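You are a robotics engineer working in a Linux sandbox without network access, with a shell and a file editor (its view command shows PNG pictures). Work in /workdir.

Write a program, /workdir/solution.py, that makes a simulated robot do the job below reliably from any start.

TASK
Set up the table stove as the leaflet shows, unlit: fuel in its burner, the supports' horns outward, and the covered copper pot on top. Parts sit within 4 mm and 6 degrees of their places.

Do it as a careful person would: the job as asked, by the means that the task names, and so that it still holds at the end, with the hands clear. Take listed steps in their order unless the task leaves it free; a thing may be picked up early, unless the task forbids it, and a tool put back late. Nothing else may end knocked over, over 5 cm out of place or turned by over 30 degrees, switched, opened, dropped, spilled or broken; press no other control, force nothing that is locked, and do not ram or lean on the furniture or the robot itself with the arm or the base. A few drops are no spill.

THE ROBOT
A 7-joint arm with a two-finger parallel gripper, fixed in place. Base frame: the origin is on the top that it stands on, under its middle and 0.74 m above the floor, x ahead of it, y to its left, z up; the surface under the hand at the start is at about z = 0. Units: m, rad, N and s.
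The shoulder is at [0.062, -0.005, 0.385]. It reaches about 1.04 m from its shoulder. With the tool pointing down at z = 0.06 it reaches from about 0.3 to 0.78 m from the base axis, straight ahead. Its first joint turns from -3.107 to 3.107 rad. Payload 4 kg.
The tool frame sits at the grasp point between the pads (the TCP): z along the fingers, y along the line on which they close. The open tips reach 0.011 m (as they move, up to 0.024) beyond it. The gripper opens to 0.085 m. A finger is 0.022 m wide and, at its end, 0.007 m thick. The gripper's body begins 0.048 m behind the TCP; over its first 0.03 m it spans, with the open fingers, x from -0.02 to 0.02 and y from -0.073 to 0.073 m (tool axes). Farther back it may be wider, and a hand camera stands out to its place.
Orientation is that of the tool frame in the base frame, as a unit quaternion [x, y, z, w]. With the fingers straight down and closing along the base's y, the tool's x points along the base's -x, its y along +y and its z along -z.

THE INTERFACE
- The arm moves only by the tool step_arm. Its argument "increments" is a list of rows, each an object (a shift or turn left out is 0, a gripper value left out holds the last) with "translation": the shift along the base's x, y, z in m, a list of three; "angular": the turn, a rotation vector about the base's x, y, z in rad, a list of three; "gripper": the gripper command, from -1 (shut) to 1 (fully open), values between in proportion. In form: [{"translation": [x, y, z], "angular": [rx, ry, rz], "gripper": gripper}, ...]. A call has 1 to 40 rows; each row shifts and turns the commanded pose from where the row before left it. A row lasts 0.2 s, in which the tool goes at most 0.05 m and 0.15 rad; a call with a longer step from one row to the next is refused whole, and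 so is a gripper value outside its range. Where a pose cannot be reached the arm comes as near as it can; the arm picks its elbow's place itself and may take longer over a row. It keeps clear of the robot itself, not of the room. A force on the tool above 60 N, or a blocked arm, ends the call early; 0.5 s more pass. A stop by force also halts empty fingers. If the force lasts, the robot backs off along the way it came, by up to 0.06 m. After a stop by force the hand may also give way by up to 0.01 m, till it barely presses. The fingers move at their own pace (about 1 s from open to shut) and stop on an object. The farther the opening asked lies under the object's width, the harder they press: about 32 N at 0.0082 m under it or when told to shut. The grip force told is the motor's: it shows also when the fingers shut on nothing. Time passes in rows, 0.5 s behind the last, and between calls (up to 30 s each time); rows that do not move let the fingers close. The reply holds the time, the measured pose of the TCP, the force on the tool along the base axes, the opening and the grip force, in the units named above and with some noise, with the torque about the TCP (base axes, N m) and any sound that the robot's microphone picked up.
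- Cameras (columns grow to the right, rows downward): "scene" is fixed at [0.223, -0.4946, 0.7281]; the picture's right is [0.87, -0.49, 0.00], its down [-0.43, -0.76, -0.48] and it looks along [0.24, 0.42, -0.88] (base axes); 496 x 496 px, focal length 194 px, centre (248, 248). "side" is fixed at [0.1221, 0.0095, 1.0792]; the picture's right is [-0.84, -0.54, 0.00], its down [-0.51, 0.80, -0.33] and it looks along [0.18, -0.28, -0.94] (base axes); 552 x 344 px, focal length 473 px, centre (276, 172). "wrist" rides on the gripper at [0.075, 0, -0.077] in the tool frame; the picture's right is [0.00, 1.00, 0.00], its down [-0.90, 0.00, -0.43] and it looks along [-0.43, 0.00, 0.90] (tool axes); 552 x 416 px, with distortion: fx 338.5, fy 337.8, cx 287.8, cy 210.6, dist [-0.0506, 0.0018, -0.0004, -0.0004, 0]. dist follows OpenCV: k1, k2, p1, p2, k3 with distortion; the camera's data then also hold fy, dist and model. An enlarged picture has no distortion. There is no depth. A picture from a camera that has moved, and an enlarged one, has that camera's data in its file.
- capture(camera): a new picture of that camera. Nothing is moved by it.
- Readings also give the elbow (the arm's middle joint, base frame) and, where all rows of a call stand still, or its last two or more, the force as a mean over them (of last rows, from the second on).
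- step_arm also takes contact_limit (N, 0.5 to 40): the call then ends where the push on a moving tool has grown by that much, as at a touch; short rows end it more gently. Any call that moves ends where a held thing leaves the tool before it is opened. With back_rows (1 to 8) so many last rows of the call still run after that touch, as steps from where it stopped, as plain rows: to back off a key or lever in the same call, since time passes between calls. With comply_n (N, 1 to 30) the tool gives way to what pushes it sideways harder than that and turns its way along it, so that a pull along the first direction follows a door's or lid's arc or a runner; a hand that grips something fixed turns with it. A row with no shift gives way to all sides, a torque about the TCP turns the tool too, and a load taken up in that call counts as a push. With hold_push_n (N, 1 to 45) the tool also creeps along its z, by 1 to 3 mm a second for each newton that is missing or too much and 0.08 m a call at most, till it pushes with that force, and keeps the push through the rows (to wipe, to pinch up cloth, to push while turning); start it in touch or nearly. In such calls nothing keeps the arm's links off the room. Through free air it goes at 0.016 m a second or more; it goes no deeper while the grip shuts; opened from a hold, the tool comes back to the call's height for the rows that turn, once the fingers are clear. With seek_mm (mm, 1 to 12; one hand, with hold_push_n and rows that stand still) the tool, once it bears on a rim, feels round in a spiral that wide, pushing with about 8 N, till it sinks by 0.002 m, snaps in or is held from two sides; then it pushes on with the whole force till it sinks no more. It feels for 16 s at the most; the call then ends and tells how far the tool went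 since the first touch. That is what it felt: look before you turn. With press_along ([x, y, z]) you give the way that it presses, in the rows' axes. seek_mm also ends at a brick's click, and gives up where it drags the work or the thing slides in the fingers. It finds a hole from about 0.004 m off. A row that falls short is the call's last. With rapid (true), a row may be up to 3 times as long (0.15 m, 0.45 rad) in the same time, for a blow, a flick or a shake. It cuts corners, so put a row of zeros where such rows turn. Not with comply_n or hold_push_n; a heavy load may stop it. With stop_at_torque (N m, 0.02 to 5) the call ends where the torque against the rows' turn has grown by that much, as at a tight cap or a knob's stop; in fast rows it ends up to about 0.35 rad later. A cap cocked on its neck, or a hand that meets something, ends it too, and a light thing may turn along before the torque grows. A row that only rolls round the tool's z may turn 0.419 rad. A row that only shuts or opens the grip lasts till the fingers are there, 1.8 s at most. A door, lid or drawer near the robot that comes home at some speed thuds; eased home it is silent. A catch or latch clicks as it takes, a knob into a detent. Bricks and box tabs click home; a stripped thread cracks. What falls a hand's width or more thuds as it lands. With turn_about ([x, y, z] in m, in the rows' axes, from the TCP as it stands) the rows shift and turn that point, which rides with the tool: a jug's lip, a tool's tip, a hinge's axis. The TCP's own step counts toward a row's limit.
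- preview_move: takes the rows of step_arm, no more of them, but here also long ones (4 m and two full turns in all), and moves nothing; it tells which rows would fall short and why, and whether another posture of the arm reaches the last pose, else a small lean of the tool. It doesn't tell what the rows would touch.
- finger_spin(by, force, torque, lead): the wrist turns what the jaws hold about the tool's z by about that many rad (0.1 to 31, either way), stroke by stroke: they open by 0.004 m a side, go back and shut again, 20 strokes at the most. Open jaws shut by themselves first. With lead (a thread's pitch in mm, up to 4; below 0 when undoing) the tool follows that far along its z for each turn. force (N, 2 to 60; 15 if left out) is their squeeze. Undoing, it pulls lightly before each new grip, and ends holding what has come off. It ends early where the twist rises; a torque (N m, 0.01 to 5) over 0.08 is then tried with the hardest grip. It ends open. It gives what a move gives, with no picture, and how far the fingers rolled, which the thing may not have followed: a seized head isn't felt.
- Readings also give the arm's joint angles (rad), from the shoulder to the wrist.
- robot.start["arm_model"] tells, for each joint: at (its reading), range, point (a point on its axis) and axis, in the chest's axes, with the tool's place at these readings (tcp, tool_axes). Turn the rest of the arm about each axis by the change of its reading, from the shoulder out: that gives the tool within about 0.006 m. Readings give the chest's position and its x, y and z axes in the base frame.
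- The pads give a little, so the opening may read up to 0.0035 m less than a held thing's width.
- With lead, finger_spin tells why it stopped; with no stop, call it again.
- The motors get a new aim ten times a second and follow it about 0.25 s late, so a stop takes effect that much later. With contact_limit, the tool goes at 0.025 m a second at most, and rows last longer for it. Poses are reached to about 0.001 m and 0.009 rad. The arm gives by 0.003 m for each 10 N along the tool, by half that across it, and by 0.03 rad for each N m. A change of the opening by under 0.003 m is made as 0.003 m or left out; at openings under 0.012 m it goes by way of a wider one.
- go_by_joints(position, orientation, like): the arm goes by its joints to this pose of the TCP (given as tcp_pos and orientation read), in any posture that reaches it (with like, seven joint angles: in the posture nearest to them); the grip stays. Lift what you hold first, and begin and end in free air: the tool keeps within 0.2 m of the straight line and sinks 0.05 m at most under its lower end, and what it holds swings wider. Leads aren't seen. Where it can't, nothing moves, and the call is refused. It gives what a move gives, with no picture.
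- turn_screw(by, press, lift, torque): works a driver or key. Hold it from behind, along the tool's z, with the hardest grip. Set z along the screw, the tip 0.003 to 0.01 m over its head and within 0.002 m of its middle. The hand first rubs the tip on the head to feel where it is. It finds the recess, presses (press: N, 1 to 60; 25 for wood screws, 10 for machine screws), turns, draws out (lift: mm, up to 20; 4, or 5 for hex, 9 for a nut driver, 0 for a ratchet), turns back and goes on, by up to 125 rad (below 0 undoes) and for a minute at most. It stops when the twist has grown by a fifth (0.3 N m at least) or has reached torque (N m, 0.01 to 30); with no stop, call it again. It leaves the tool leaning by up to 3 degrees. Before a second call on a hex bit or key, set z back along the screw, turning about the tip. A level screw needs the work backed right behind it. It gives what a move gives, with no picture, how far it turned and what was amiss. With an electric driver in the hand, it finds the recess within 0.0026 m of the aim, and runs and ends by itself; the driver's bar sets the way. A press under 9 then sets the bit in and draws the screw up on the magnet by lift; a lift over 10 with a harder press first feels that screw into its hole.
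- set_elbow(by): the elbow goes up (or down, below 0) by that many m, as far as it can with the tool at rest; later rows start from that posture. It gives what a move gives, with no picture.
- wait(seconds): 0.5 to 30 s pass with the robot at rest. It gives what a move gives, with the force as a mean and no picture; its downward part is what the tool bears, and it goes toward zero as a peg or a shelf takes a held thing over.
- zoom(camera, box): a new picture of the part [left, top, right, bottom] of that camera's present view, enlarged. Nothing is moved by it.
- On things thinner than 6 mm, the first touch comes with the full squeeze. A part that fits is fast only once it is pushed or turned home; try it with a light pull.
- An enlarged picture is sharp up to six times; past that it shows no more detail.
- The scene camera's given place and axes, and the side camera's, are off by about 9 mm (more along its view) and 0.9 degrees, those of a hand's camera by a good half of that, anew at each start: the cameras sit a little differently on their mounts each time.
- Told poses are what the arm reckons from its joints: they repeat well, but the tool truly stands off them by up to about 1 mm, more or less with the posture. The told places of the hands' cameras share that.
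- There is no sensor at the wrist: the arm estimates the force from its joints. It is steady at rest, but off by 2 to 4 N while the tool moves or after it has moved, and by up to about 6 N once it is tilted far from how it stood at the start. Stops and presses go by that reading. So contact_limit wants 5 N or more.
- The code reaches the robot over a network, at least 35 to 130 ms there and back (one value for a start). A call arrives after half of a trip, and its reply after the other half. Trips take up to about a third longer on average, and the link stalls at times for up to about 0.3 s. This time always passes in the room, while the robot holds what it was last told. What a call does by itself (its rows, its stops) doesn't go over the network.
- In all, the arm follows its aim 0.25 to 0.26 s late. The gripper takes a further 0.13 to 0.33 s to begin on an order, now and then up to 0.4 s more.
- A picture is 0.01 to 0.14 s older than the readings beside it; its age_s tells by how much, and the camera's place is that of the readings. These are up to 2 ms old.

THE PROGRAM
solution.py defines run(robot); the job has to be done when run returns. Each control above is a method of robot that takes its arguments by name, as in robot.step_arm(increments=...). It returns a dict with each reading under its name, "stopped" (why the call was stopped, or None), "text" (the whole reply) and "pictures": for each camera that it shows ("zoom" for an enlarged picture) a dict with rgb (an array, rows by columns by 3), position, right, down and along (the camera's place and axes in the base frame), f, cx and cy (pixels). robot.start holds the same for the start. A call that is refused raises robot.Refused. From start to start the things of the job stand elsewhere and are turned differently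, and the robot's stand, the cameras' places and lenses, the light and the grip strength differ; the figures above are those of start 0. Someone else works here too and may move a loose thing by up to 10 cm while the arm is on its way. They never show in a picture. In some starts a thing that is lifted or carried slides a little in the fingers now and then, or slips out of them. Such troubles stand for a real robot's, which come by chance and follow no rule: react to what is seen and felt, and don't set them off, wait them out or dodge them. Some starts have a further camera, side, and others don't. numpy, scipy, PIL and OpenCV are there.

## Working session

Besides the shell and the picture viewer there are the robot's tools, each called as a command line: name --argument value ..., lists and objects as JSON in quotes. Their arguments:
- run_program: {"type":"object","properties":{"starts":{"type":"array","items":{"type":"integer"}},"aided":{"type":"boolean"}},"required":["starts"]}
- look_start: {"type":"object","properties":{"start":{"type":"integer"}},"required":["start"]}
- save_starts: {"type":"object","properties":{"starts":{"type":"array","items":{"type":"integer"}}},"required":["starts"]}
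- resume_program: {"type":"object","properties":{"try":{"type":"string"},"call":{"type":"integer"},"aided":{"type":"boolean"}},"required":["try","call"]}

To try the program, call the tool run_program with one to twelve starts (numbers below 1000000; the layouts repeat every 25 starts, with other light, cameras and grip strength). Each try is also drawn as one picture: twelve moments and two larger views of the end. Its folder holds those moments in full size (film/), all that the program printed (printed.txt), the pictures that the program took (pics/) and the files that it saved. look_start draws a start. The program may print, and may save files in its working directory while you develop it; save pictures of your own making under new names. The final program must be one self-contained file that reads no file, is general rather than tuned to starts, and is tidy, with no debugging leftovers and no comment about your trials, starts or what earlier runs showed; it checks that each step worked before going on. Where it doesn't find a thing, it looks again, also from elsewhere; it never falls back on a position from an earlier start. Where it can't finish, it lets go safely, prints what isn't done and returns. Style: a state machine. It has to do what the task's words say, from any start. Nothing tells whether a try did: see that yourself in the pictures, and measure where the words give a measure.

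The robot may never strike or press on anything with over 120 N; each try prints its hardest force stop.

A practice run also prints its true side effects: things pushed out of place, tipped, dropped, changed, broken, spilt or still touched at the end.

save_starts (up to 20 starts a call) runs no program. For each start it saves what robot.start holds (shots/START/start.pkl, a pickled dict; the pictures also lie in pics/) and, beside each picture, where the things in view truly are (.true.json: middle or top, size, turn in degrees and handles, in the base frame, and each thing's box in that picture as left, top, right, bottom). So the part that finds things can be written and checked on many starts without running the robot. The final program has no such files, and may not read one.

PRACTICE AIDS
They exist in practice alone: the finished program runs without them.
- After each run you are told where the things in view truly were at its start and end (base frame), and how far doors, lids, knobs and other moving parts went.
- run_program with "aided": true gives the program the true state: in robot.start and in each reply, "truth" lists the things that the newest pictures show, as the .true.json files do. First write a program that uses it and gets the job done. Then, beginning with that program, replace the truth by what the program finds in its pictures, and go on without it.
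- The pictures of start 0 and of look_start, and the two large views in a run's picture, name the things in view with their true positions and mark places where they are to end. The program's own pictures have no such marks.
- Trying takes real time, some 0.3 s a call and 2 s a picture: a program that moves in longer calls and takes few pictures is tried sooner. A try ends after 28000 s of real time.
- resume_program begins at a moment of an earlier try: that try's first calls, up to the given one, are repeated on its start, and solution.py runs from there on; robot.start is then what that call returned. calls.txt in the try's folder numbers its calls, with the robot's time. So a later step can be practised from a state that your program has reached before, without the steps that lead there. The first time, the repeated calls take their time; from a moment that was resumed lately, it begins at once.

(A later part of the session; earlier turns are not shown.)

run_program --starts '[25,26,27,28,29,30,31,32,33,34,35,36]' --aided true

```text
start 25: the program ran to its end; ended at 32 s after 16 calls; force stops 0; side effects: none; picture: runs/010_start25/film.png
truly, at the start (base frame, m): stove base middle [0.262, -0.324, 0.021], turned 180.0 degrees; fuel cup middle [0.425, -0.298, 0.012], turned -129.0 degrees; fuel block middle [0.36, -0.076, 0.014], turned 29.0 degrees; flame spreader middle [0.432, -0.4, 0.026], turned -178.0 degrees; pot support middle [0.086, -0.239, 0.05], turned -92.0 degrees; pot support middle [0.044, -0.238, 0.05], turned -92.0 degrees; pot support middle [0.002, -0.236, 0.05], turned -92.0 degrees; pot support middle [-0.04, -0.234, 0.05], turned -92.0 degrees; trivet ring middle [0.53, -0.152, 0.007], turned 161.0 degrees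; copper pot middle [0.021, -0.362, 0.028], turned -178.0 degrees; wooden pot lid middle [0.595, -0.418, 0.017], turned 5.0 degrees; leaflet middle [0.27, -0.563, 0.133], turned 179.0 degrees
truly, at the end (base frame, m): stove base middle [0.262, -0.324, 0.021], turned 180.0 degrees; fuel cup middle [0.425, -0.298, 0.012], turned -129.0 degrees; fuel block middle [0.36, -0.076, 0.014], turned 29.0 degrees; flame spreader middle [0.432, -0.4, 0.026], turned -178.0 degrees; pot support middle [0.086, -0.239, 0.05], turned -92.0 degrees; pot support middle [0.044, -0.238, 0.05], turned -92.0 degrees; pot support middle [0.002, -0.236, 0.05], turned -92.0 degrees; pot support middle [-0.04, -0.234, 0.05], turned -92.0 degrees; trivet ring middle [0.53, -0.152, 0.007], turned 161.0 degrees; copper pot middle [0.021, -0.362, 0.028], turned -178.0 degrees; wooden pot lid middle [0.595, -0.418, 0.017], turned 5.0 degrees; leaflet middle [0.27, -0.563, 0.133], turned 179.0 degrees; support holder middle [0.023, -0.236, 0.011], turned 178.0 degrees
gj dt 2.6 wall 1.3 maxdq 0.63 (j6) norm 1.07 q-like [-0. -0.  0. -0. -0. -0.  0.] q [-0.46  0.4   0.    1.15  0.41  1.73 -1.88] err [ 0.2 -0.3  0.2] None fk [-1. -1.  0.]
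gj dt 2.7 wall 1.4 maxdq 0.77 (j1) norm 0.77 q-like [ 0.03  0.    0.06 -0.   -0.03 -0.    0.02] q [-1.23  0.4   0.06  1.15  0.39  1.73 -1.87] err [-0.2  0.2 -0.1] None fk [-1.  1.  0.]
gj dt 2.4 wall 1.2 maxdq 0.58 (j1) norm 0.58 q-like [ 0.01  0.    0.01  0.    0.   -0.    0.01] q [-0.65  0.4   0.01  1.15  0.42  1.73 -1.88] err [ 0.5  0.4 -0.3] None fk [-0. -1. -0.]
gj dt 2.4 wall 1.3 maxdq 0.60 (j1) norm 0.60 q-like [ 0.   -0.    0.01 -0.   -0.01 -0.    0.01] q [-0.06  0.4   0.01  1.15  0.41  1.73 -1.88] err [0.4 0.5 0.1] None fk [ 0. -1.  1.]
gj dt 3.1 wall 1.6 maxdq 0.83 (j6) norm 1.33 q-like [ 0.03 -0.    0.05  0.   -0.03 -0.01  0.04] q [-0.64  0.58  0.05  1.87  0.35  0.9  -2.33] err [-0.1 -0.2  0.6] None fk [-2. -1.  2.]
gj dt 6.2 wall 3.1 maxdq 1.84 (j7) norm 1.93 q-like [ 0.01  0.    0.01 -0.   -0.01  0.    0.01] q [-1.03  0.48  0.01  1.96 -0.01  0.7  -0.49] err [-0.1 -0.2 -0.2] None fk [-1. -0.  0.]
gj dt 8.7 wall 4.5 maxdq 2.78 (j7) norm 3.10 q-like [ 0.   -0.    0.01 -0.   -0.    0.    0.01] q [-1.48  0.38  0.01  2.4  -1.19  0.44  2.29] err [ 0.7 -0.3  0.2] None fk [-1. -1.  0.]
gj dt 3.9 wall 1.9 maxdq 1.06 (j5) norm 1.27 q-like [ 0.    0.    0.01 -0.   -0.01  0.01  0.01] q [-1.07  0.47  0.01  1.98 -0.13  0.73  2.08] err [ 0.2 -0.3  0.2] None fk [-1. -0.  1.]

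start 26: the program ran to its end; ended at 31 s after 16 calls; force stops 0; side effects: none; picture: runs/010_start26/film.png
truly, at the start (base frame, m): stove base middle [0.36, -0.348, 0.021], turned 0.0 degrees; fuel cup middle [0.205, -0.122, 0.012], turned -94.0 degrees; fuel block middle [0.318, -0.094, 0.014], turned 125.0 degrees; flame spreader middle [0.512, -0.417, 0.026], turned -180.0 degrees; pot support middle [0.188, -0.225, 0.05], turned -81.0 degrees; pot support middle [0.146, -0.231, 0.05], turned -81.0 degrees; pot support middle [0.105, -0.237, 0.05], turned -81.0 degrees; pot support middle [0.063, -0.244, 0.05], turned -81.0 degrees; trivet ring middle [0.65, -0.216, 0.007], turned 176.0 degrees; copper pot middle [0.145, -0.365, 0.028], turned 180.0 degrees; wooden pot lid middle [0.726, -0.508, 0.017], turned -146.0 degrees
truly, at the end (base frame, m): stove base middle [0.36, -0.348, 0.021], turned 0.0 degrees; fuel cup middle [0.205, -0.122, 0.012], turned -94.0 degrees; fuel block middle [0.318, -0.094, 0.014], turned 125.0 degrees; flame spreader middle [0.512, -0.417, 0.026], turned -180.0 degrees; pot support middle [0.188, -0.225, 0.05], turned -81.0 degrees; pot support middle [0.146, -0.231, 0.05], turned -81.0 degrees; pot support middle [0.105, -0.237, 0.05], turned -81.0 degrees; pot support middle [0.063, -0.244, 0.05], turned -81.0 degrees; trivet ring middle [0.65, -0.216, 0.007], turned 176.0 degrees; copper pot middle [0.145, -0.365, 0.028], turned 180.0 degrees; wooden pot lid middle [0.726, -0.508, 0.017], turned -146.0 degrees; leaflet middle [0.337, -0.567, 0.133], turned 180.0 degrees; support holder middle [0.125, -0.233, 0.011], turned -171.0 degrees
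gj dt 3.0 wall 1.5 maxdq 0.76 (j5) norm 1.32 q-like [ 0.02 -0.    0.04  0.   -0.02 -0.01  0.01] q [-0.02  0.4   0.04  1.15  0.4   1.73 -1.88] err [-0.1 -0.   0.2] None fk [-1. -1.  1.]
gj dt 3.4 wall 1.6 maxdq 1.04 (j1) norm 1.04 q-like [ 0.05 -0.    0.09 -0.   -0.04 -0.01  0.04] q [-1.06  0.4   0.09  1.15  0.38  1.72 -1.85] err [-0.7 -0.   0.2] None fk [-2.  1.  2.]
gj dt 2.3 wall 1.1 maxdq 0.54 (j1) norm 0.56 q-like [-0.01 -0.   -0.01  0.    0.01 -0.   -0.01] q [-0.52  0.4  -0.01  1.15  0.42  1.73 -1.89] err [0.1 0.7 0.2] None fk [-1. -1.  1.]
gj dt 2.3 wall 1.2 maxdq 0.61 (j1) norm 0.61 q-like [-0.    0.    0.   -0.01  0.    0.01  0.  ] q [ 0.09  0.41  0.    1.14  0.42  1.74 -1.88] err [-0.1  0.8  0.1] None fk [-0. -1.  1.]
gj dt 2.8 wall 1.4 maxdq 0.72 (j6) norm 1.16 q-like [ 0.02  0.    0.05  0.   -0.03 -0.01  0.03] q [-0.54  0.71  0.05  1.6   0.33  1.02 -2.22] err [ 0.1 -0.3 -0.6] None fk [-2. -1. -0.]
gj dt 5.8 wall 2.7 maxdq 1.73 (j7) norm 1.81 q-like [ 0.01 -0.    0.02  0.   -0.02 -0.    0.01] q [-0.87  0.61  0.02  1.69 -0.02  0.83 -0.49] err [ 0.6 -0.3 -0.4] None fk [-1. -1.  0.]
gj dt 7.8 wall 3.8 maxdq 2.45 (j7) norm 2.74 q-like [-0.03 -0.   -0.03  0.    0.02 -0.01 -0.02] q [-1.25  0.48 -0.03  2.19 -0.98  0.44  1.96] err [ 0.1  0.5 -0.2] None fk [-1.  0.  0.]
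gj dt 3.4 wall 1.7 maxdq 0.89 (j5) norm 1.15 q-like [-0.01  0.   -0.02 -0.01  0.01  0.01 -0.01] q [-0.92  0.61 -0.02  1.71 -0.09  0.87  2.03] err [ 0.4 -0.1  0.2] None fk [-1. -1.  0.]

start 27: the program ran to its end; ended at 30 s after 16 calls; force stops 0; side effects: none; picture: runs/010_start27/film.png
truly, at the start (base frame, m): stove base middle [0.494, -0.082, 0.021], turned -35.0 degrees; fuel cup middle [0.389, -0.247, 0.012], turned -166.0 degrees; fuel block middle [0.254, -0.243, 0.014], turned -93.0 degrees; flame spreader middle [0.446, 0.184, 0.026], turned -9.0 degrees; pot support middle [0.535, -0.304, 0.05], turned 59.0 degrees; pot support middle [0.571, -0.326, 0.05], turned 59.0 degrees; pot support middle [0.607, -0.348, 0.05], turned 59.0 degrees; pot support middle [0.643, -0.37, 0.05], turned 59.0 degrees; trivet ring middle [0.296, 0.027, 0.007], turned -39.0 degrees; copper pot middle [0.717, -0.244, 0.028], turned -38.0 degrees; wooden pot lid middle [0.221, 0.237, 0.017], turned 21.0 degrees; support holder middle [0.589, -0.338, 0.011], turned -31.0 degrees
truly, at the end (base frame, m): stove base middle [0.494, -0.082, 0.021], turned -35.0 degrees; fuel cup middle [0.389, -0.247, 0.012], turned -166.0 degrees; fuel block middle [0.254, -0.243, 0.014], turned -93.0 degrees; flame spreader middle [0.446, 0.184, 0.026], turned -9.0 degrees; pot support middle [0.535, -0.304, 0.05], turned 59.0 degrees; pot support middle [0.571, -0.326, 0.05], turned 59.0 degrees; pot support middle [0.607, -0.348, 0.05], turned 59.0 degrees; pot support middle [0.643, -0.37, 0.05], turned 59.0 degrees; trivet ring middle [0.296, 0.027, 0.007], turned -39.0 degrees; copper pot middle [0.717, -0.244, 0.028], turned -38.0 degrees;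 wooden pot lid middle [0.221, 0.237, 0.017], turned 21.0 degrees; leaflet middle [0.76, 0.046, 0.133], turned -46.0 degrees; support holder middle [0.589, -0.338, 0.011], turned -31.0 degrees
gj dt 2.5 wall 1.3 maxdq 0.60 (j5) norm 1.08 q-like [-0.02  0.   -0.02 -0.    0.01  0.   -0.  ] q [-0.26  0.4  -0.02  1.15  0.42  1.74 -1.89] err [0.1 0.4 0.6] None fk [-0. -1.  1.]
gj dt 1.5 wall 0.7 maxdq 0.14 (j1) norm 0.16 q-like [ 0.03 -0.    0.06 -0.   -0.02 -0.01  0.02] q [-0.4   0.4   0.06  1.15  0.39  1.73 -1.86] err [ 0.1 -0.  -0.1] None fk [-1. -1.  1.]
gj dt 2.5 wall 1.3 maxdq 0.56 (j1) norm 0.57 q-like [-0.01 -0.   -0.    0.    0.   -0.    0.  ] q [ 0.16  0.4  -0.    1.15  0.41  1.73 -1.88] err [-0.1 -0.1  0.1] None fk [-0. -2.  0.]
gj dt 2.4 wall 1.3 maxdq 0.61 (j1) norm 0.61 q-like [ 0.01  0.    0.01 -0.    0.    0.    0.01] q [ 0.77  0.4   0.01  1.15  0.41  1.73 -1.88] err [-0.2  0.1  0.3] None fk [ 1. -1.  1.]
gj dt 3.0 wall 1.5 maxdq 0.74 (j6) norm 1.21 q-like [ 0.01 -0.    0.02  0.   -0.01 -0.01  0.01] q [ 0.12  0.67  0.02  1.67  0.36  0.99 -2.26] err [ 0.3 -0.6 -0.4] None fk [ 0. -2.  0.]
gj dt 5.9 wall 2.9 maxdq 1.77 (j7) norm 1.85 q-like [ 0.    0.    0.01 -0.01 -0.    0.01  0.  ] q [-0.2   0.58  0.01  1.75 -0.    0.81 -0.5 ] err [0.1 0.1 0.3] None fk [-0. -1.  1.]
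gj dt 8.2 wall 4.3 maxdq 2.52 (j7) norm 2.82 q-like [-0.02 -0.   -0.03  0.    0.02 -0.01 -0.02] q [-0.59  0.45 -0.03  2.24 -1.03  0.43  2.02] err [ 0.   0.5 -0.2] None fk [-1. -0. -0.]
gj dt 3.5 wall 1.8 maxdq 0.90 (j5) norm 1.16 q-like [ 0.03 -0.    0.04 -0.   -0.02  0.01  0.03] q [-0.21  0.57  0.04  1.78 -0.13  0.83  2.07] err [-0.1 -0.   0.5] None fk [-1. -1.  0.]

start 28: the program ran to its end; ended at 30 s after 16 calls; force stops 0; side effects: none; picture: runs/010_start28/film.png
truly, at the start (base frame, m): stove base middle [0.316, -0.443, 0.021], turned -77.0 degrees; fuel cup middle [0.133, -0.423, 0.012], turned -123.0 degrees; fuel block middle [0.068, -0.328, 0.014], turned 112.0 degrees; flame spreader middle [0.393, -0.272, 0.026], turned -102.0 degrees; pot support middle [0.076, -0.544, 0.05], turned 31.0 degrees; pot support middle [0.097, -0.58, 0.05], turned 31.0 degrees; pot support middle [0.119, -0.616, 0.05], turned 31.0 degrees; pot support middle [0.141, -0.652, 0.05], turned 31.0 degrees; trivet ring middle [0.256, -0.163, 0.007], turned -87.0 degrees; copper pot middle [0.364, -0.732, 0.028], turned 101.0 degrees; wooden pot lid middle [0.544, -0.07, 0.017], turned -54.0 degrees; leaflet middle [0.574, -0.46, 0.133], turned -90.0 degrees
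truly, at the end (base frame, m): stove base middle [0.316, -0.443, 0.021], turned -77.0 degrees; fuel cup middle [0.133, -0.423, 0.012], turned -123.0 degrees; fuel block middle [0.068, -0.328, 0.014], turned 112.0 degrees; flame spreader middle [0.393, -0.272, 0.026], turned -102.0 degrees; pot support middle [0.076, -0.544, 0.05], turned 31.0 degrees; pot support middle [0.097, -0.58, 0.05], turned 31.0 degrees; pot support middle [0.119, -0.616, 0.05], turned 31.0 degrees; pot support middle [0.141, -0.652, 0.05], turned 31.0 degrees; trivet ring middle [0.256, -0.163, 0.007], turned -87.0 degrees; copper pot middle [0.364, -0.732, 0.028], turned 101.0 degrees; wooden pot lid middle [0.544, -0.07, 0.017], turned -54.0 degrees; leaflet middle [0.574, -0.46, 0.133], turned -90.0 degrees; support holder middle [0.107, -0.598, 0.011], turned -59.0 degrees
gj dt 2.7 wall 1.4 maxdq 0.66 (j6) norm 1.17 q-like [ 0.03 -0.    0.05  0.   -0.01 -0.01  0.01] q [-0.17  0.4   0.04  1.15  0.4   1.73 -1.87] err [-0.3  0.5 -0.1] None fk [-1. -1.  1.]
gj dt 3.5 wall 1.7 maxdq 1.08 (j1) norm 1.09 q-like [ 0.03 -0.    0.07  0.   -0.02 -0.01  0.03] q [-1.26  0.4   0.06  1.15  0.39  1.72 -1.86] err [-0.1 -0.3  0.1] None fk [-2.  0.  0.]
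gj dt 2.3 wall 1.2 maxdq 0.58 (j1) norm 0.58 q-like [ 0.01 -0.    0.02  0.   -0.   -0.01  0.  ] q [-0.68  0.4   0.02  1.16  0.41  1.72 -1.88] err [0.3 0.5 0.4] None fk [-0. -1.  1.]
gj dt 2.5 wall 1.4 maxdq 0.60 (j1) norm 0.60 q-like [ 0.01  0.    0.02 -0.   -0.    0.    0.01] q [-0.09  0.41  0.02  1.15  0.41  1.74 -1.88] err [-0.4 -0.1  0. ] None fk [-1. -2.  0.]
gj dt 2.6 wall 1.4 maxdq 0.67 (j1) norm 1.07 q-like [ 0.02 -0.    0.05  0.   -0.04 -0.01  0.04] q [-0.76  0.8   0.05  1.4   0.31  1.12 -2.15] err [-0.3  0.1  0.3] None fk [-2. -0.  0.]
gj dt 5.5 wall 2.9 maxdq 1.63 (j7) norm 1.71 q-like [-0.02  0.   -0.02 -0.    0.02  0.01 -0.01] q [-1.08  0.71 -0.02  1.49  0.02  0.94 -0.52] err [-0.3  0.1  0.2] None fk [-1. -0. -1.]
gj dt 7.4 wall 3.8 maxdq 2.31 (j7) norm 2.60 q-like [-0.   -0.   -0.    0.   -0.   -0.    0.01] q [-1.37  0.54  0.    2.03 -0.88  0.48  1.79] err [ 0.  -0.2  0.3] None fk [-2.  0.  0.]
gj dt 3.1 wall 1.5 maxdq 0.79 (j5) norm 1.12 q-like [-0.01  0.   -0.01 -0.    0.01  0.   -0.01] q [-1.1   0.7  -0.01  1.52 -0.09  0.96  2.01] err [-0.3 -0.2 -0.4] None fk [-1. -1.  0.]

start 29: the program ran to its end; ended at 31 s after 16 calls; force stops 0; side effects: none; picture: runs/010_start29/film.png
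truly, at the start (base frame, m): stove base middle [0.375, 0.339, 0.021], turned 13.0 degrees; fuel cup middle [0.22, 0.104, 0.012], turned -173.0 degrees; fuel block middle [-0.012, 0.438, 0.014], turned 159.0 degrees; flame spreader middle [0.374, 0.081, 0.026], turned -60.0 degrees; pot support middle [0.652, 0.223, 0.05], turned 89.0 degrees; pot support middle [0.694, 0.222, 0.05], turned 89.0 degrees; pot support middle [0.736, 0.222, 0.05], turned 89.0 degrees; pot support middle [0.778, 0.221, 0.05], turned 89.0 degrees; trivet ring middle [0.146, 0.267, 0.007], turned 13.0 degrees; copper pot middle [0.691, 0.363, 0.028], turned -9.0 degrees; wooden pot lid middle [0.159, 0.457, 0.017], turned 92.0 degrees; leaflet middle [0.46, 0.574, 0.133], turned 0.0 degrees
truly, at the end (base frame, m): stove base middle [0.375, 0.339, 0.021], turned 13.0 degrees; fuel cup middle [0.22, 0.104, 0.012], turned -173.0 degrees; fuel block middle [-0.012, 0.438, 0.014], turned 159.0 degrees; flame spreader middle [0.374, 0.081, 0.026], turned -60.0 degrees; pot support middle [0.652, 0.223, 0.05], turned 89.0 degrees; pot support middle [0.694, 0.222, 0.05], turned 89.0 degrees; pot support middle [0.736, 0.222, 0.05], turned 89.0 degrees; pot support middle [0.778, 0.221, 0.05], turned 89.0 degrees; trivet ring middle [0.146, 0.267, 0.007], turned 13.0 degrees; copper pot middle [0.691, 0.363, 0.028], turned -9.0 degrees; wooden pot lid middle [0.159, 0.457, 0.017], turned 92.0 degrees; leaflet middle [0.46, 0.574, 0.133], turned 0.0 degrees; support holder middle [0.715, 0.221, 0.011], turned -1.0 degrees
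gj dt 2.2 wall 1.1 maxdq 0.50 (j6) norm 0.82 q-like [-0. -0. -0.  0.  0. -0.  0.] q [ 0.78  0.4   0.    1.15 -0.41  1.73  1.89] err [-0.2 -0.1 -0.4] None fk [ 1. -1. -0.]
gj dt 3.3 wall 1.6 maxdq 0.91 (j1) norm 0.91 q-like [-0.01  0.   -0.   -0.   -0.    0.    0.  ] q [-0.14  0.41  0.    1.15 -0.42  1.74  1.89] err [ 0.3 -0.8  0.2] None fk [ 0. -2.  0.]
gj dt 2.6 wall 1.3 maxdq 0.58 (j1) norm 0.58 q-like [-0.03  0.   -0.04 -0.    0.02 -0.01 -0.01] q [ 0.44  0.4  -0.04  1.15 -0.39  1.73  1.87] err [-0.3  0.4 -0.3] None fk [ 1. -1. -0.]
gj dt 2.4 wall 1.2 maxdq 0.59 (j1) norm 0.59 q-like [-0.04  0.   -0.06 -0.    0.02 -0.   -0.02] q [ 1.03  0.41 -0.06  1.15 -0.39  1.73  1.87] err [-0.8  0.1 -0.8] None fk [ 1. -1. -1.]
gj dt 3.0 wall 1.4 maxdq 0.68 (j6) norm 1.07 q-like [ 0.02  0.    0.04 -0.   -0.02  0.02  0.03] q [ 0.55  0.71  0.04  1.58 -0.39  1.05  2.28] err [ 0.3 -0.6 -0.1] None fk [-0. -2.  0.]
gj dt 6.0 wall 3.0 maxdq 1.77 (j7) norm 1.85 q-like [-0.01 -0.   -0.    0.    0.   -0.    0.01] q [ 0.84  0.62 -0.    1.68  0.    0.84  0.51] err [-0.1 -0.7 -0.1] None fk [ 1. -2. -0.]
gj dt 8.0 wall 3.9 maxdq 2.43 (j7) norm 2.71 q-like [ 0.01 -0.    0.02 -0.   -0.03 -0.01  0.04] q [ 1.2   0.48  0.02  2.17  0.96  0.45 -1.92] err [ 0.  -0.3  0.5] None fk [ 1. -1.  1.]
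gj dt 3.5 wall 1.8 maxdq 0.85 (j5) norm 1.12 q-like [-0.01  0.   -0.01 -0.01  0.01  0.   -0.  ] q [ 0.86  0.61 -0.01  1.7   0.12  0.87 -2.04] err [ 0.4  0.4 -0.1] None fk [ 2.  0. -0.]

start 30: the program ran to its end; ended at 29 s after 16 calls; force stops 0; side effects: none; picture: runs/010_start30/film.png
truly, at the start (base frame, m): stove base middle [0.342, -0.139, 0.021], turned -89.0 degrees; fuel cup middle [0.183, 0.026, 0.012], turned -26.0 degrees; fuel block middle [0.204, -0.207, 0.014], turned -27.0 degrees; flame spreader middle [0.376, 0.021, 0.026], turned 17.0 degrees; pot support middle [0.238, -0.309, 0.05], turned -19.0 degrees; pot support middle [0.224, -0.349, 0.05], turned -19.0 degrees; pot support middle [0.211, -0.389, 0.05], turned -19.0 degrees; pot support middle [0.197, -0.429, 0.05], turned -19.0 degrees; trivet ring middle [0.239, 0.162, 0.007], turned -85.0 degrees; copper pot middle [0.381, -0.41, 0.028], turned -94.0 degrees; wooden pot lid middle [0.432, 0.278, 0.017], turned 65.0 degrees; leaflet middle [0.574, -0.16, 0.133], turned -90.0 degrees; support holder middle [0.216, -0.369, 0.011], turned -109.0 degrees
truly, at the end (base frame, m): stove base middle [0.342, -0.139, 0.021], turned -89.0 degrees; fuel cup middle [0.183, 0.026, 0.012], turned -26.0 degrees; fuel block middle [0.204, -0.207, 0.014], turned -27.0 degrees; flame spreader middle [0.376, 0.021, 0.026], turned 17.0 degrees; pot support middle [0.238, -0.309, 0.05], turned -19.0 degrees; pot support middle [0.224, -0.349, 0.05], turned -19.0 degrees; pot support middle [0.211, -0.389, 0.05], turned -19.0 degrees; pot support middle [0.197, -0.429, 0.05], turned -19.0 degrees; trivet ring middle [0.239, 0.162, 0.007], turned -85.0 degrees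; copper pot middle [0.381, -0.41, 0.028], turned -94.0 degrees; wooden pot lid middle [0.432, 0.278, 0.017], turned 65.0 degrees; leaflet middle [0.574, -0.16, 0.133], turned -90.0 degrees; support holder middle [0.216, -0.369, 0.011], turned -109.0 degrees
gj dt 2.6 wall 1.3 maxdq 0.64 (j6) norm 1.02 q-like [-0.01 -0.   -0.01  0.    0.   -0.   -0.  ] q [-0.45  0.4  -0.01  1.15  0.42  1.73 -1.89] err [0.  0.3 0.5] None fk [-1. -0.  1.]
gj dt 1.7 wall 0.8 maxdq 0.23 (j1) norm 0.24 q-like [ 0.03 -0.    0.05  0.   -0.02 -0.01  0.02] q [-0.67  0.4   0.05  1.15  0.39  1.72 -1.87] err [ 0.2 -0.2 -0.3] None fk [-1. -0.  1.]
gj dt 2.5 wall 1.2 maxdq 0.58 (j1) norm 0.58 q-like [ 0.01 -0.    0.02  0.   -0.01 -0.01  0.01] q [-0.09  0.4   0.02  1.15  0.4   1.73 -1.88] err [-0.   0.4  0.4] None fk [-0. -1.  1.]
gj dt 2.7 wall 1.3 maxdq 0.59 (j1) norm 0.59 q-like [ 0.01  0.    0.01 -0.01 -0.    0.    0.  ] q [ 0.5   0.41  0.01  1.14  0.41  1.74 -1.88] err [ 0.2  0.4 -0.2] None fk [ 1. -1.  0.]
gj dt 3.6 wall 1.9 maxdq 0.92 (j4) norm 1.52 q-like [ 0.01  0.    0.02 -0.   -0.01  0.    0.01] q [-0.04  0.49  0.02  2.07  0.39  0.82 -2.45] err [-0.4 -0.4  0.3] None fk [-1. -1.  1.]
gj dt 6.7 wall 3.4 maxdq 1.96 (j7) norm 2.07 q-like [ 0.   -0.    0.01 -0.   -0.01  0.    0.01] q [-0.48  0.37  0.01  2.17 -0.    0.6  -0.49] err [ 0.1 -0.1  0.4] None fk [-1. -1.  0.]
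refused it found no way there; nothing moved [-1.07285952e+00  3.18336818e-01 -3.44549143e-17  2.57479731e+00
 -1.28868521e+00  4.39486891e-01  2.54856848e+00]
gj dt 8.7 wall 4.2 maxdq 2.57 (j7) norm 2.57 q-like [-0.03  0.   -0.03 -0.    0.02  0.   -0.02] q [-0.55  0.36 -0.03  2.19 -0.11  0.63  2.08] err [ 0.1 -0.4 -0.5] None fk [-1. -2. -0.]

start 31: the program ran to its end; ended at 35 s after 16 calls; force stops 0; side effects: none; picture: runs/010_start31/film.png
truly, at the start (base frame, m): stove base middle [0.394, 0.075, 0.021], turned -35.0 degrees; fuel cup middle [0.248, 0.167, 0.012], turned 51.0 degrees; fuel block middle [0.255, 0.27, 0.014], turned 140.0 degrees; flame spreader middle [0.184, 0.033, 0.026], turned 65.0 degrees; pot support middle [0.463, -0.164, 0.05], turned 25.0 degrees; pot support middle [0.481, -0.202, 0.05], turned 25.0 degrees; pot support middle [0.499, -0.24, 0.05], turned 25.0 degrees; pot support middle [0.517, -0.278, 0.05], turned 25.0 degrees; trivet ring middle [0.115, 0.282, 0.007], turned -43.0 degrees; copper pot middle [0.597, -0.071, 0.028], turned -47.0 degrees; wooden pot lid middle [0.267, 0.513, 0.017], turned -163.0 degrees; leaflet middle [0.608, 0.187, 0.133], turned -45.0 degrees
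truly, at the end (base frame, m): stove base middle [0.394, 0.075, 0.021], turned -35.0 degrees; fuel cup middle [0.248, 0.167, 0.012], turned 51.0 degrees; fuel block middle [0.255, 0.27, 0.014], turned 140.0 degrees; flame spreader middle [0.184, 0.033, 0.026], turned 65.0 degrees; pot support middle [0.463, -0.164, 0.05], turned 25.0 degrees; pot support middle [0.481, -0.202, 0.05], turned 25.0 degrees; pot support middle [0.499, -0.24, 0.05], turned 25.0 degrees; pot support middle [0.517, -0.278, 0.05], turned 25.0 degrees; trivet ring middle [0.115, 0.282, 0.007], turned -43.0 degrees; copper pot middle [0.597, -0.071, 0.028], turned -47.0 degrees; wooden pot lid middle [0.267, 0.513, 0.017], turned -163.0 degrees; leaflet middle [0.608, 0.187, 0.133], turned -45.0 degrees; support holder middle [0.489, -0.222, 0.011], turned -65.0 degrees
gj dt 2.8 wall 1.4 maxdq 0.68 (j6) norm 0.99 q-like [-0.03 -0.   -0.05  0.    0.02 -0.01 -0.01] q [ 0.65  0.4  -0.05  1.15 -0.4   1.72  1.88] err [-0.4 -0.1 -0.1] None fk [ 1. -0. -0.]
gj dt 4.3 wall 2.2 maxdq 1.39 (j1) norm 1.39 q-like [-0.    0.    0.01  0.   -0.01 -0.    0.01] q [-0.74  0.4   0.    1.15 -0.42  1.73  1.89] err [-0.  -0.4 -0.9] None fk [-1. -2. -1.]
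gj dt 2.5 wall 1.2 maxdq 0.60 (j1) norm 0.60 q-like [-0.01 -0.   -0.01  0.    0.   -0.    0.  ] q [-0.14  0.4  -0.01  1.15 -0.41  1.73  1.89] err [-0.5  1.1 -0.2] None fk [-1. -1. -0.]
gj dt 2.3 wall 1.1 maxdq 0.59 (j1) norm 0.59 q-like [-0.02  0.   -0.03 -0.01  0.01  0.   -0.01] q [ 0.44  0.41 -0.04  1.14 -0.4   1.74  1.88] err [-0.5  0.   0.2] None fk [ 0. -1.  1.]
gj dt 3.4 wall 1.6 maxdq 0.88 (j6) norm 1.48 q-like [-0.   -0.    0.01  0.   -0.01  0.    0.01] q [-0.16  0.52  0.    1.99 -0.4   0.86  2.43] err [-0.4 -0.4 -0.2] None fk [-1. -2.  0.]
gj dt 6.4 wall 3.1 maxdq 1.93 (j7) norm 2.02 q-like [-0.   -0.    0.    0.   -0.    0.    0.01] q [ 0.24  0.42  0.    2.08 -0.    0.64  0.51] err [-0.1 -0.4 -0.3] None fk [ 0. -2.  0.]
gj dt 9.2 wall 4.6 maxdq 2.91 (j7) norm 3.24 q-like [ 0.02 -0.    0.03 -0.   -0.03 -0.01  0.04] q [ 0.78  0.34  0.03  2.5   1.23  0.42 -2.4 ] err [0.2 0.5 0.3] None fk [ 1. -1.  1.]
gj dt 4.2 wall 2.2 maxdq 1.10 (j5) norm 1.34 q-like [-0.    0.    0.   -0.   -0.    0.    0.01] q [ 0.28  0.41  0.    2.1   0.13  0.67 -2.08] err [0.3 0.1 0.2] None fk [-0. -1.  0.]

start 32: the program ran to its end; ended at 30 s after 16 calls; force stops 0; side effects: none; picture: runs/010_start32/film.png
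truly, at the start (base frame, m): stove base middle [0.453, 0.121, 0.021], turned -95.0 degrees; fuel cup middle [0.236, 0.126, 0.012], turned 143.0 degrees; fuel block middle [0.403, 0.274, 0.014], turned 61.0 degrees; flame spreader middle [0.312, 0.487, 0.026], turned 7.0 degrees; pot support middle [0.603, 0.08, 0.05], turned 105.0 degrees; pot support middle [0.644, 0.091, 0.05], turned 105.0 degrees; pot support middle [0.684, 0.102, 0.05], turned 105.0 degrees; pot support middle [0.725, 0.113, 0.05], turned 105.0 degrees; trivet ring middle [0.217, 0.274, 0.007], turned -2.0 degrees; copper pot middle [0.696, 0.312, 0.028], turned 6.0 degrees; wooden pot lid middle [0.145, 0.548, 0.017], turned -166.0 degrees; support holder middle [0.664, 0.095, 0.011], turned 15.0 degrees
truly, at the end (base frame, m): stove base middle [0.453, 0.121, 0.021], turned -95.0 degrees; fuel cup middle [0.236, 0.126, 0.012], turned 143.0 degrees; fuel block middle [0.403, 0.274, 0.014], turned 61.0 degrees; flame spreader middle [0.312, 0.487, 0.026], turned 7.0 degrees; pot support middle [0.603, 0.08, 0.05], turned 105.0 degrees; pot support middle [0.644, 0.091, 0.05], turned 105.0 degrees; pot support middle [0.684, 0.102, 0.05], turned 105.0 degrees; pot support middle [0.725, 0.113, 0.05], turned 105.0 degrees; trivet ring middle [0.217, 0.274, 0.007], turned -2.0 degrees; copper pot middle [0.696, 0.312, 0.028], turned 6.0 degrees; wooden pot lid middle [0.145, 0.548, 0.017], turned -166.0 degrees; support holder middle [0.664, 0.095, 0.011], turned 15.0 degrees; leaflet middle [0.596, 0.536, 0.133], turned 2.0 degrees
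gj dt 3.3 wall 1.7 maxdq 0.88 (j5) norm 1.50 q-like [ 0.02 -0.    0.04  0.   -0.01 -0.01  0.01] q [ 0.09  0.4   0.04  1.15  0.4   1.72 -1.87] err [ 0.4 -0.2 -0.1] None fk [-0. -2.  0.]
gj dt 0.9 wall 0.4 maxdq 0.01 (j1) norm 0.01 q-like [ 0.03 -0.    0.05  0.01 -0.02 -0.01  0.01] q [ 0.08  0.4   0.04  1.16  0.4   1.72 -1.87] err [-0.8  0.1 -0.3] None fk [-1. -1.  0.]
gj dt 2.3 wall 1.2 maxdq 0.56 (j1) norm 0.56 q-like [-0.02 -0.   -0.02 -0.    0.01  0.   -0.  ] q [ 0.64  0.4  -0.02  1.15  0.42  1.74 -1.89] err [-0.1 -0.   0.1] None fk [ 1. -1.  1.]
gj dt 2.3 wall 1.2 maxdq 0.61 (j1) norm 0.61 q-like [-0.01  0.   -0.01 -0.01  0.    0.01 -0.  ] q [ 1.25  0.41 -0.01  1.14  0.41  1.74 -1.89] err [-0.6  0.3  0.3] None fk [ 1. -0.  0.]
gj dt 3.1 wall 1.6 maxdq 0.79 (j6) norm 1.27 q-like [ 0.02 -0.    0.03  0.   -0.02 -0.01  0.03] q [ 0.64  0.62  0.03  1.77  0.35  0.94 -2.29] err [ 0.2 -0.1  0.3] None fk [ 0. -2.  1.]
gj dt 6.0 wall 3.1 maxdq 1.78 (j7) norm 1.87 q-like [-0.    0.   -0.   -0.    0.01  0.01 -0.01] q [ 0.28  0.53  0.    1.86  0.    0.75 -0.51] err [-0.1  0.2  0.4] None fk [-0. -2.  0.]
gj dt 8.4 wall 4.2 maxdq 2.64 (j7) norm 2.95 q-like [-0.04 -0.   -0.04 -0.    0.03 -0.02 -0.03] q [-0.16  0.42 -0.04  2.32 -1.09  0.42  2.13] err [-0.1  0.2  0.5] None fk [-0. -1.  1.]
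gj dt 3.7 wall 1.7 maxdq 0.95 (j5) norm 1.19 q-like [ 0.01 -0.    0.02  0.   -0.02  0.    0.02] q [ 0.26  0.52  0.02  1.89 -0.13  0.78  2.08] err [ 0.2 -0.2  0.4] None fk [-0. -2.  1.]

start 33: the program ran to its end; ended at 26 s after 16 calls; force stops 0; side effects: none; picture: runs/010_start33/film.png
truly, at the start (base frame, m): stove base middle [0.43, 0.349, 0.021], turned -3.0 degrees; fuel cup middle [0.377, 0.177, 0.012], turned -83.0 degrees; fuel block middle [0.228, 0.336, 0.014], turned 19.0 degrees; flame spreader middle [0.193, 0.445, 0.026], turned -123.0 degrees; pot support middle [0.585, 0.132, 0.05], turned 119.0 degrees; pot support middle [0.621, 0.153, 0.05], turned 119.0 degrees; pot support middle [0.658, 0.173, 0.05], turned 119.0 degrees; pot support middle [0.694, 0.194, 0.05], turned 119.0 degrees; trivet ring middle [0.163, 0.221, 0.007], turned -1.0 degrees; copper pot middle [0.682, 0.367, 0.028], turned -7.0 degrees; wooden pot lid middle [0.034, 0.468, 0.017], turned 98.0 degrees; support holder middle [0.64, 0.162, 0.011], turned 29.0 degrees
truly, at the end (base frame, m): stove base middle [0.43, 0.349, 0.021], turned -3.0 degrees; fuel cup middle [0.377, 0.177, 0.012], turned -83.0 degrees; fuel block middle [0.228, 0.336, 0.014], turned 19.0 degrees; flame spreader middle [0.193, 0.445, 0.026], turned -123.0 degrees; pot support middle [0.585, 0.132, 0.05], turned 119.0 degrees; pot support middle [0.621, 0.153, 0.05], turned 119.0 degrees; pot support middle [0.658, 0.173, 0.05], turned 119.0 degrees; pot support middle [0.694, 0.194, 0.05], turned 119.0 degrees; trivet ring middle [0.163, 0.221, 0.007], turned -1.0 degrees; copper pot middle [0.682, 0.367, 0.028], turned -7.0 degrees; wooden pot lid middle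 [0.034, 0.468, 0.017], turned 98.0 degrees; leaflet middle [0.5, 0.567, 0.133], turned 0.0 degrees; support holder middle [0.64, 0.162, 0.011], turned 29.0 degrees
gj dt 3.5 wall 1.8 maxdq 0.97 (j5) norm 1.70 q-like [ 0.02  0.    0.04 -0.   -0.01  0.    0.01] q [ 0.31  0.41  0.04  1.15  0.4   1.73 -1.87] err [0.2 0.  0.1] None fk [-0. -1.  0.]
gj dt 1.4 wall 0.7 maxdq 0.21 (j1) norm 0.21 q-like [ 0.01 -0.    0.02  0.   -0.   -0.    0.01] q [ 0.52  0.4   0.02  1.15  0.41  1.73 -1.88] err [-0.8  0.7  0.3] None fk [ 0. -0.  1.]
gj dt 2.3 wall 1.3 maxdq 0.59 (j1) norm 0.59 q-like [ 0. -0.  0.  0.  0. -0. -0.] q [ 1.11  0.4   0.    1.15  0.41  1.73 -1.89] err [-0.4 -0.2 -0.5] None fk [ 0. -1. -0.]
refused it found no way there; nothing moved [ 1.71017429e+00  4.04167357e-01  2.25166601e-16  1.15107394e+00
  4.13294163e-01  1.73206562e+00 -1.88765605e+00]
gj dt 2.6 wall 1.2 maxdq 0.62 (j6) norm 0.84 q-like [ 0.03 -0.    0.05  0.   -0.03 -0.01  0.02] q [ 1.05  0.79  0.05  1.41  0.32  1.11 -2.17] err [-0.2 -0.2 -0.4] None fk [ 1. -1.  0.]
gj dt 5.7 wall 2.8 maxdq 1.65 (j7) norm 1.73 q-like [-0.   -0.   -0.01  0.    0.01 -0.   -0.01] q [ 0.74  0.7  -0.01  1.51  0.01  0.93 -0.52] err [-0.2 -0.2  0. ] None fk [ 0. -1. -0.]
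gj dt 7.3 wall 3.7 maxdq 2.29 (j7) norm 2.57 q-like [-0.04  0.   -0.05 -0.    0.03 -0.01 -0.02] q [ 0.39  0.55 -0.05  2.04 -0.85  0.47  1.77] err [-0.3 -0.1 -0.4] None fk [ 0. -1. -1.]
gj dt 3.0 wall 1.6 maxdq 0.74 (j5) norm 1.11 q-like [ 0.01 -0.    0.01  0.   -0.01 -0.    0.01] q [ 0.72  0.69  0.01  1.54 -0.11  0.95  2.03] err [ 0.1  0.  -0.5] None fk [ 1. -1. -0.]

start 34: the program ran to its end; ended at 32 s after 16 calls; force stops 0; side effects: none; picture: runs/010_start34/film.png
truly, at the start (base frame, m): stove base middle [0.301, -0.144, 0.021], turned 176.0 degrees; fuel cup middle [0.245, 0.048, 0.012], turned -151.0 degrees; fuel block middle [0.375, 0.008, 0.014], turned 72.0 degrees; flame spreader middle [0.354, 0.102, 0.026], turned -92.0 degrees; pot support middle [0.122, -0.241, 0.05], turned -32.0 degrees; pot support middle [0.1, -0.277, 0.05], turned -32.0 degrees; pot support middle [0.078, -0.313, 0.05], turned -32.0 degrees; pot support middle [0.055, -0.348, 0.05], turned -32.0 degrees; trivet ring middle [0.226, 0.201, 0.007], turned -86.0 degrees; copper pot middle [0.344, -0.478, 0.028], turned -117.0 degrees; wooden pot lid middle [0.513, 0.212, 0.017], turned 140.0 degrees; leaflet middle [0.574, -0.16, 0.133], turned -90.0 degrees
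truly, at the end (base frame, m): stove base middle [0.301, -0.144, 0.021], turned 176.0 degrees; fuel cup middle [0.245, 0.048, 0.012], turned -151.0 degrees; fuel block middle [0.375, 0.008, 0.014], turned 72.0 degrees; flame spreader middle [0.354, 0.102, 0.026], turned -92.0 degrees; pot support middle [0.122, -0.241, 0.05], turned -32.0 degrees; pot support middle [0.1, -0.277, 0.05], turned -32.0 degrees; pot support middle [0.078, -0.313, 0.05], turned -32.0 degrees; pot support middle [0.055, -0.348, 0.05], turned -32.0 degrees; trivet ring middle [0.226, 0.201, 0.007], turned -86.0 degrees; copper pot middle [0.344, -0.478, 0.028], turned -117.0 degrees; wooden pot lid middle [0.513, 0.212, 0.017], turned 140.0 degrees; leaflet middle [0.574, -0.16, 0.133], turned -90.0 degrees; support holder middle [0.088, -0.294, 0.011], turned -122.0 degrees
gj dt 3.2 wall 1.8 maxdq 0.84 (j5) norm 1.40 q-like [-0.03 -0.   -0.04  0.    0.01 -0.   -0.01] q [-0.08  0.4  -0.04  1.15 -0.4   1.73  1.88] err [-0.1 -0.4  0.6] None fk [-0. -2.  0.]
gj dt 4.5 wall 2.3 maxdq 1.41 (j1) norm 1.41 q-like [ 0.    0.    0.02 -0.   -0.01  0.01  0.01] q [-1.49  0.4   0.02  1.15 -0.42  1.74  1.9 ] err [-0.5  0.1 -0.1] None fk [-2. -0.  0.]
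gj dt 2.4 wall 1.2 maxdq 0.59 (j1) norm 0.59 q-like [-0. -0. -0.  0.  0. -0.  0.] q [-0.9   0.4  -0.    1.15 -0.41  1.73  1.89] err [0.2 0.2 0.3] None fk [-1. -1.  1.]
gj dt 2.4 wall 1.2 maxdq 0.59 (j1) norm 0.59 q-like [-0.02  0.   -0.03 -0.    0.02  0.   -0.01] q [-0.31  0.41 -0.03  1.15 -0.4   1.73  1.88] err [-0.1  0.4 -0.3] None fk [-0. -1. -0.]
gj dt 3.6 wall 1.9 maxdq 1.01 (j4) norm 1.68 q-like [-0.03  0.   -0.03 -0.01  0.02  0.   -0.01] q [-1.01  0.44 -0.03  2.16 -0.39  0.79  2.51] err [-0.2 -0.3 -0. ] None fk [-1. -2.  0.]
gj dt 6.7 wall 3.4 maxdq 1.99 (j7) norm 2.11 q-like [-0.    0.    0.01  0.   -0.01 -0.    0.02] q [-0.51  0.32  0.01  2.27 -0.01  0.55  0.52] err [ 0.2 -0.3 -0.5] None fk [-1. -2. -0.]
refused it found no way there; nothing moved [ 1.82867294e-01  2.90687021e-01 -3.17828832e-17  2.65254812e+00
  1.29956240e+00  4.48539255e-01 -2.67568345e+00]
gj dt 8.6 wall 4.0 maxdq 2.61 (j7) norm 2.62 q-like [-0.    0.    0.01 -0.   -0.01  0.    0.02] q [-0.47  0.31  0.01  2.29  0.13  0.59 -2.1 ] err [ 0.  -0.1 -0.4] None fk [-1. -1. -0.]

start 35: the program ran to its end; ended at 30 s after 16 calls; force stops 0; side effects: none; picture: runs/010_start35/film.png
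truly, at the start (base frame, m): stove base middle [0.3, -0.434, 0.021], turned -89.0 degrees; fuel cup middle [0.116, -0.383, 0.012], turned 12.0 degrees; fuel block middle [0.246, -0.291, 0.014], turned -53.0 degrees; flame spreader middle [0.36, -0.264, 0.026], turned 25.0 degrees; pot support middle [0.135, -0.551, 0.05], turned -6.0 degrees; pot support middle [0.131, -0.592, 0.05], turned -6.0 degrees; pot support middle [0.127, -0.634, 0.05], turned -6.0 degrees; pot support middle [0.123, -0.676, 0.05], turned -6.0 degrees; trivet ring middle [0.127, -0.227, 0.007], turned -83.0 degrees; copper pot middle [0.324, -0.664, 0.028], turned -98.0 degrees; wooden pot lid middle [0.359, -0.031, 0.017], turned -89.0 degrees; support holder middle [0.128, -0.613, 0.011], turned -96.0 degrees; leaflet middle [0.574, -0.46, 0.133], turned -90.0 degrees
truly, at the end (base frame, m): stove base middle [0.3, -0.434, 0.021], turned -89.0 degrees; fuel cup middle [0.116, -0.383, 0.012], turned 12.0 degrees; fuel block middle [0.246, -0.291, 0.014], turned -53.0 degrees; flame spreader middle [0.36, -0.264, 0.026], turned 25.0 degrees; pot support middle [0.135, -0.551, 0.05], turned -6.0 degrees; pot support middle [0.131, -0.592, 0.05], turned -6.0 degrees; pot support middle [0.127, -0.634, 0.05], turned -6.0 degrees; pot support middle [0.123, -0.676, 0.05], turned -6.0 degrees; trivet ring middle [0.127, -0.227, 0.007], turned -83.0 degrees; copper pot middle [0.324, -0.664, 0.028], turned -98.0 degrees; wooden pot lid middle [0.359, -0.031, 0.017], turned -89.0 degrees; leaflet middle [0.574, -0.46, 0.133], turned -90.0 degrees; support holder middle [0.128, -0.613, 0.011], turned -96.0 degrees
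gj dt 3.0 wall 1.6 maxdq 0.75 (j6) norm 1.10 q-like [ 0.05 -0.    0.08  0.   -0.03 -0.01  0.03] q [-0.82  0.4   0.08  1.16  0.39  1.72 -1.86] err [ 0.7  0.1 -0.3] None fk [-1.  0.  1.]
gj dt 2.0 wall 1.1 maxdq 0.47 (j1) norm 0.47 q-like [ 0.03 -0.    0.06  0.   -0.02 -0.01  0.02] q [-1.28  0.4   0.06  1.15  0.39  1.72 -1.87] err [-0.7  0.  -0.2] None fk [-2.  1.  1.]
gj dt 2.5 wall 1.4 maxdq 0.58 (j1) norm 0.59 q-like [ 0.01  0.    0.02 -0.01 -0.01  0.    0.01] q [-0.7   0.41  0.02  1.14  0.4   1.73 -1.87] err [0.7 0.  0.5] None fk [ 0. -1.  1.]
gj dt 2.5 wall 1.2 maxdq 0.60 (j1) norm 0.61 q-like [ 0.02  0.    0.03 -0.   -0.01 -0.    0.01] q [-0.09  0.4   0.03  1.15  0.4   1.73 -1.88] err [0.3 1.  0.4] None fk [-0. -1.  1.]
gj dt 2.8 wall 1.4 maxdq 0.67 (j1) norm 1.09 q-like [ 0.03 -0.    0.06  0.   -0.04 -0.01  0.04] q [-0.76  0.77  0.06  1.46  0.31  1.09 -2.17] err [-0.5  0.   0.1] None fk [-2. -0.  1.]
gj dt 5.8 wall 3.0 maxdq 1.66 (j7) norm 1.73 q-like [-0.01  0.   -0.02 -0.    0.02  0.   -0.01] q [-1.09  0.68 -0.02  1.55  0.02  0.91 -0.52] err [ 0.1 -0.6  0.1] None fk [-0. -1.  0.]
gj dt 7.7 wall 3.9 maxdq 2.35 (j7) norm 2.63 q-like [-0.    0.    0.   -0.    0.01  0.   -0.01] q [-1.4   0.52  0.    2.08 -0.91  0.48  1.83] err [-0.3 -0.1  0.2] None fk [-1.  0. -0.]
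gj dt 3.4 wall 1.6 maxdq 0.82 (j5) norm 1.11 q-like [-0.01  0.   -0.01 -0.    0.01  0.   -0.01] q [-1.12  0.67 -0.01  1.58 -0.09  0.93  2.02] err [ 0.3 -0.4 -0.2] None fk [-1. -1. -0.]

start 36: the program ran to its end; ended at 28 s after 16 calls; force stops 0; side effects: none; picture: runs/010_start36/film.png
truly, at the start (base frame, m): stove base middle [0.261, -0.48, 0.021], turned -86.0 degrees; fuel cup middle [0.063, -0.539, 0.012], turned -24.0 degrees; fuel block middle [0.086, -0.445, 0.014], turned -81.0 degrees; flame spreader middle [0.322, -0.286, 0.026], turned -178.0 degrees; pot support middle [0.085, -0.641, 0.05], turned 24.0 degrees; pot support middle [0.102, -0.679, 0.05], turned 24.0 degrees; pot support middle [0.119, -0.718, 0.05], turned 24.0 degrees; pot support middle [0.136, -0.756, 0.05], turned 24.0 degrees; trivet ring middle [0.079, -0.223, 0.007], turned -57.0 degrees; copper pot middle [0.289, -0.784, 0.028], turned -105.0 degrees; wooden pot lid middle [0.362, -0.125, 0.017], turned 109.0 degrees; leaflet middle [0.509, -0.544, 0.133], turned -93.0 degrees
truly, at the end (base frame, m): stove base middle [0.261, -0.48, 0.021], turned -86.0 degrees; fuel cup middle [0.063, -0.539, 0.012], turned -24.0 degrees; fuel block middle [0.086, -0.445, 0.014], turned -81.0 degrees; flame spreader middle [0.322, -0.286, 0.026], turned -178.0 degrees; pot support middle [0.085, -0.641, 0.05], turned 24.0 degrees; pot support middle [0.102, -0.679, 0.05], turned 24.0 degrees; pot support middle [0.119, -0.718, 0.05], turned 24.0 degrees; pot support middle [0.136, -0.756, 0.05], turned 24.0 degrees; trivet ring middle [0.079, -0.223, 0.007], turned -57.0 degrees; copper pot middle [0.289, -0.784, 0.028], turned -105.0 degrees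; wooden pot lid middle [0.362, -0.125, 0.017], turned 109.0 degrees; leaflet middle [0.509, -0.544, 0.133], turned -93.0 degrees; support holder middle [0.11, -0.699, 0.011], turned -66.0 degrees
gj dt 2.5 wall 1.2 maxdq 0.62 (j6) norm 0.96 q-like [ 0.03  0.    0.06 -0.   -0.02 -0.    0.03] q [-0.54  0.4   0.06  1.15  0.39  1.73 -1.86] err [ 0.1 -0.4  0.4] None fk [-2. -1.  1.]
gj dt 2.9 wall 1.4 maxdq 0.84 (j1) norm 0.84 q-like [ 0.04 -0.    0.07 -0.   -0.02 -0.01  0.02] q [-1.38  0.4   0.07  1.15  0.39  1.73 -1.86] err [0.1 0.1 0.4] None fk [-1.  1.  1.]
gj dt 2.3 wall 1.2 maxdq 0.58 (j1) norm 0.58 q-like [ 0.02 -0.    0.03  0.   -0.01 -0.    0.01] q [-0.8   0.4   0.04  1.15  0.4   1.73 -1.88] err [ 0.2  0.2 -0.4] None fk [-1.  0.  1.]
gj dt 2.3 wall 1.2 maxdq 0.60 (j1) norm 0.60 q-like [ 0.02 -0.    0.03  0.   -0.01 -0.    0.01] q [-0.2   0.4   0.03  1.15  0.41  1.73 -1.88] err [-0.2  0.8 -0.3] None fk [-1. -0.  0.]
gj dt 2.7 wall 1.4 maxdq 0.68 (j1) norm 1.06 q-like [ 0.03 -0.    0.05  0.   -0.04 -0.01  0.03] q [-0.89  0.82  0.05  1.36  0.31  1.13 -2.15] err [ 0.1  0.2 -0.4] None fk [-1. -0.  1.]
gj dt 5.5 wall 2.8 maxdq 1.66 (j7) norm 1.73 q-like [ 0.01 -0.    0.02  0.   -0.01  0.    0.02] q [-1.18  0.73  0.02  1.46 -0.01  0.96 -0.49] err [-0.8  0.6 -0.4] None fk [-2.  0.  1.]
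gj dt 7.2 wall 3.7 maxdq 2.23 (j7) norm 2.50 q-like [-0.02  0.   -0.02 -0.    0.03 -0.   -0.02] q [-1.5   0.56 -0.02  2.   -0.83  0.49  1.74] err [-0.   0.1  0.4] None fk [-1. -0.  0.]
gj dt 3.0 wall 1.5 maxdq 0.71 (j5) norm 1.10 q-like [ 0.01  0.    0.02 -0.   -0.02  0.    0.02] q [-1.2   0.71  0.02  1.49 -0.12  0.98  2.04] err [ 0.4 -0.  -0.4] None fk [-0. -1.  1.]
```

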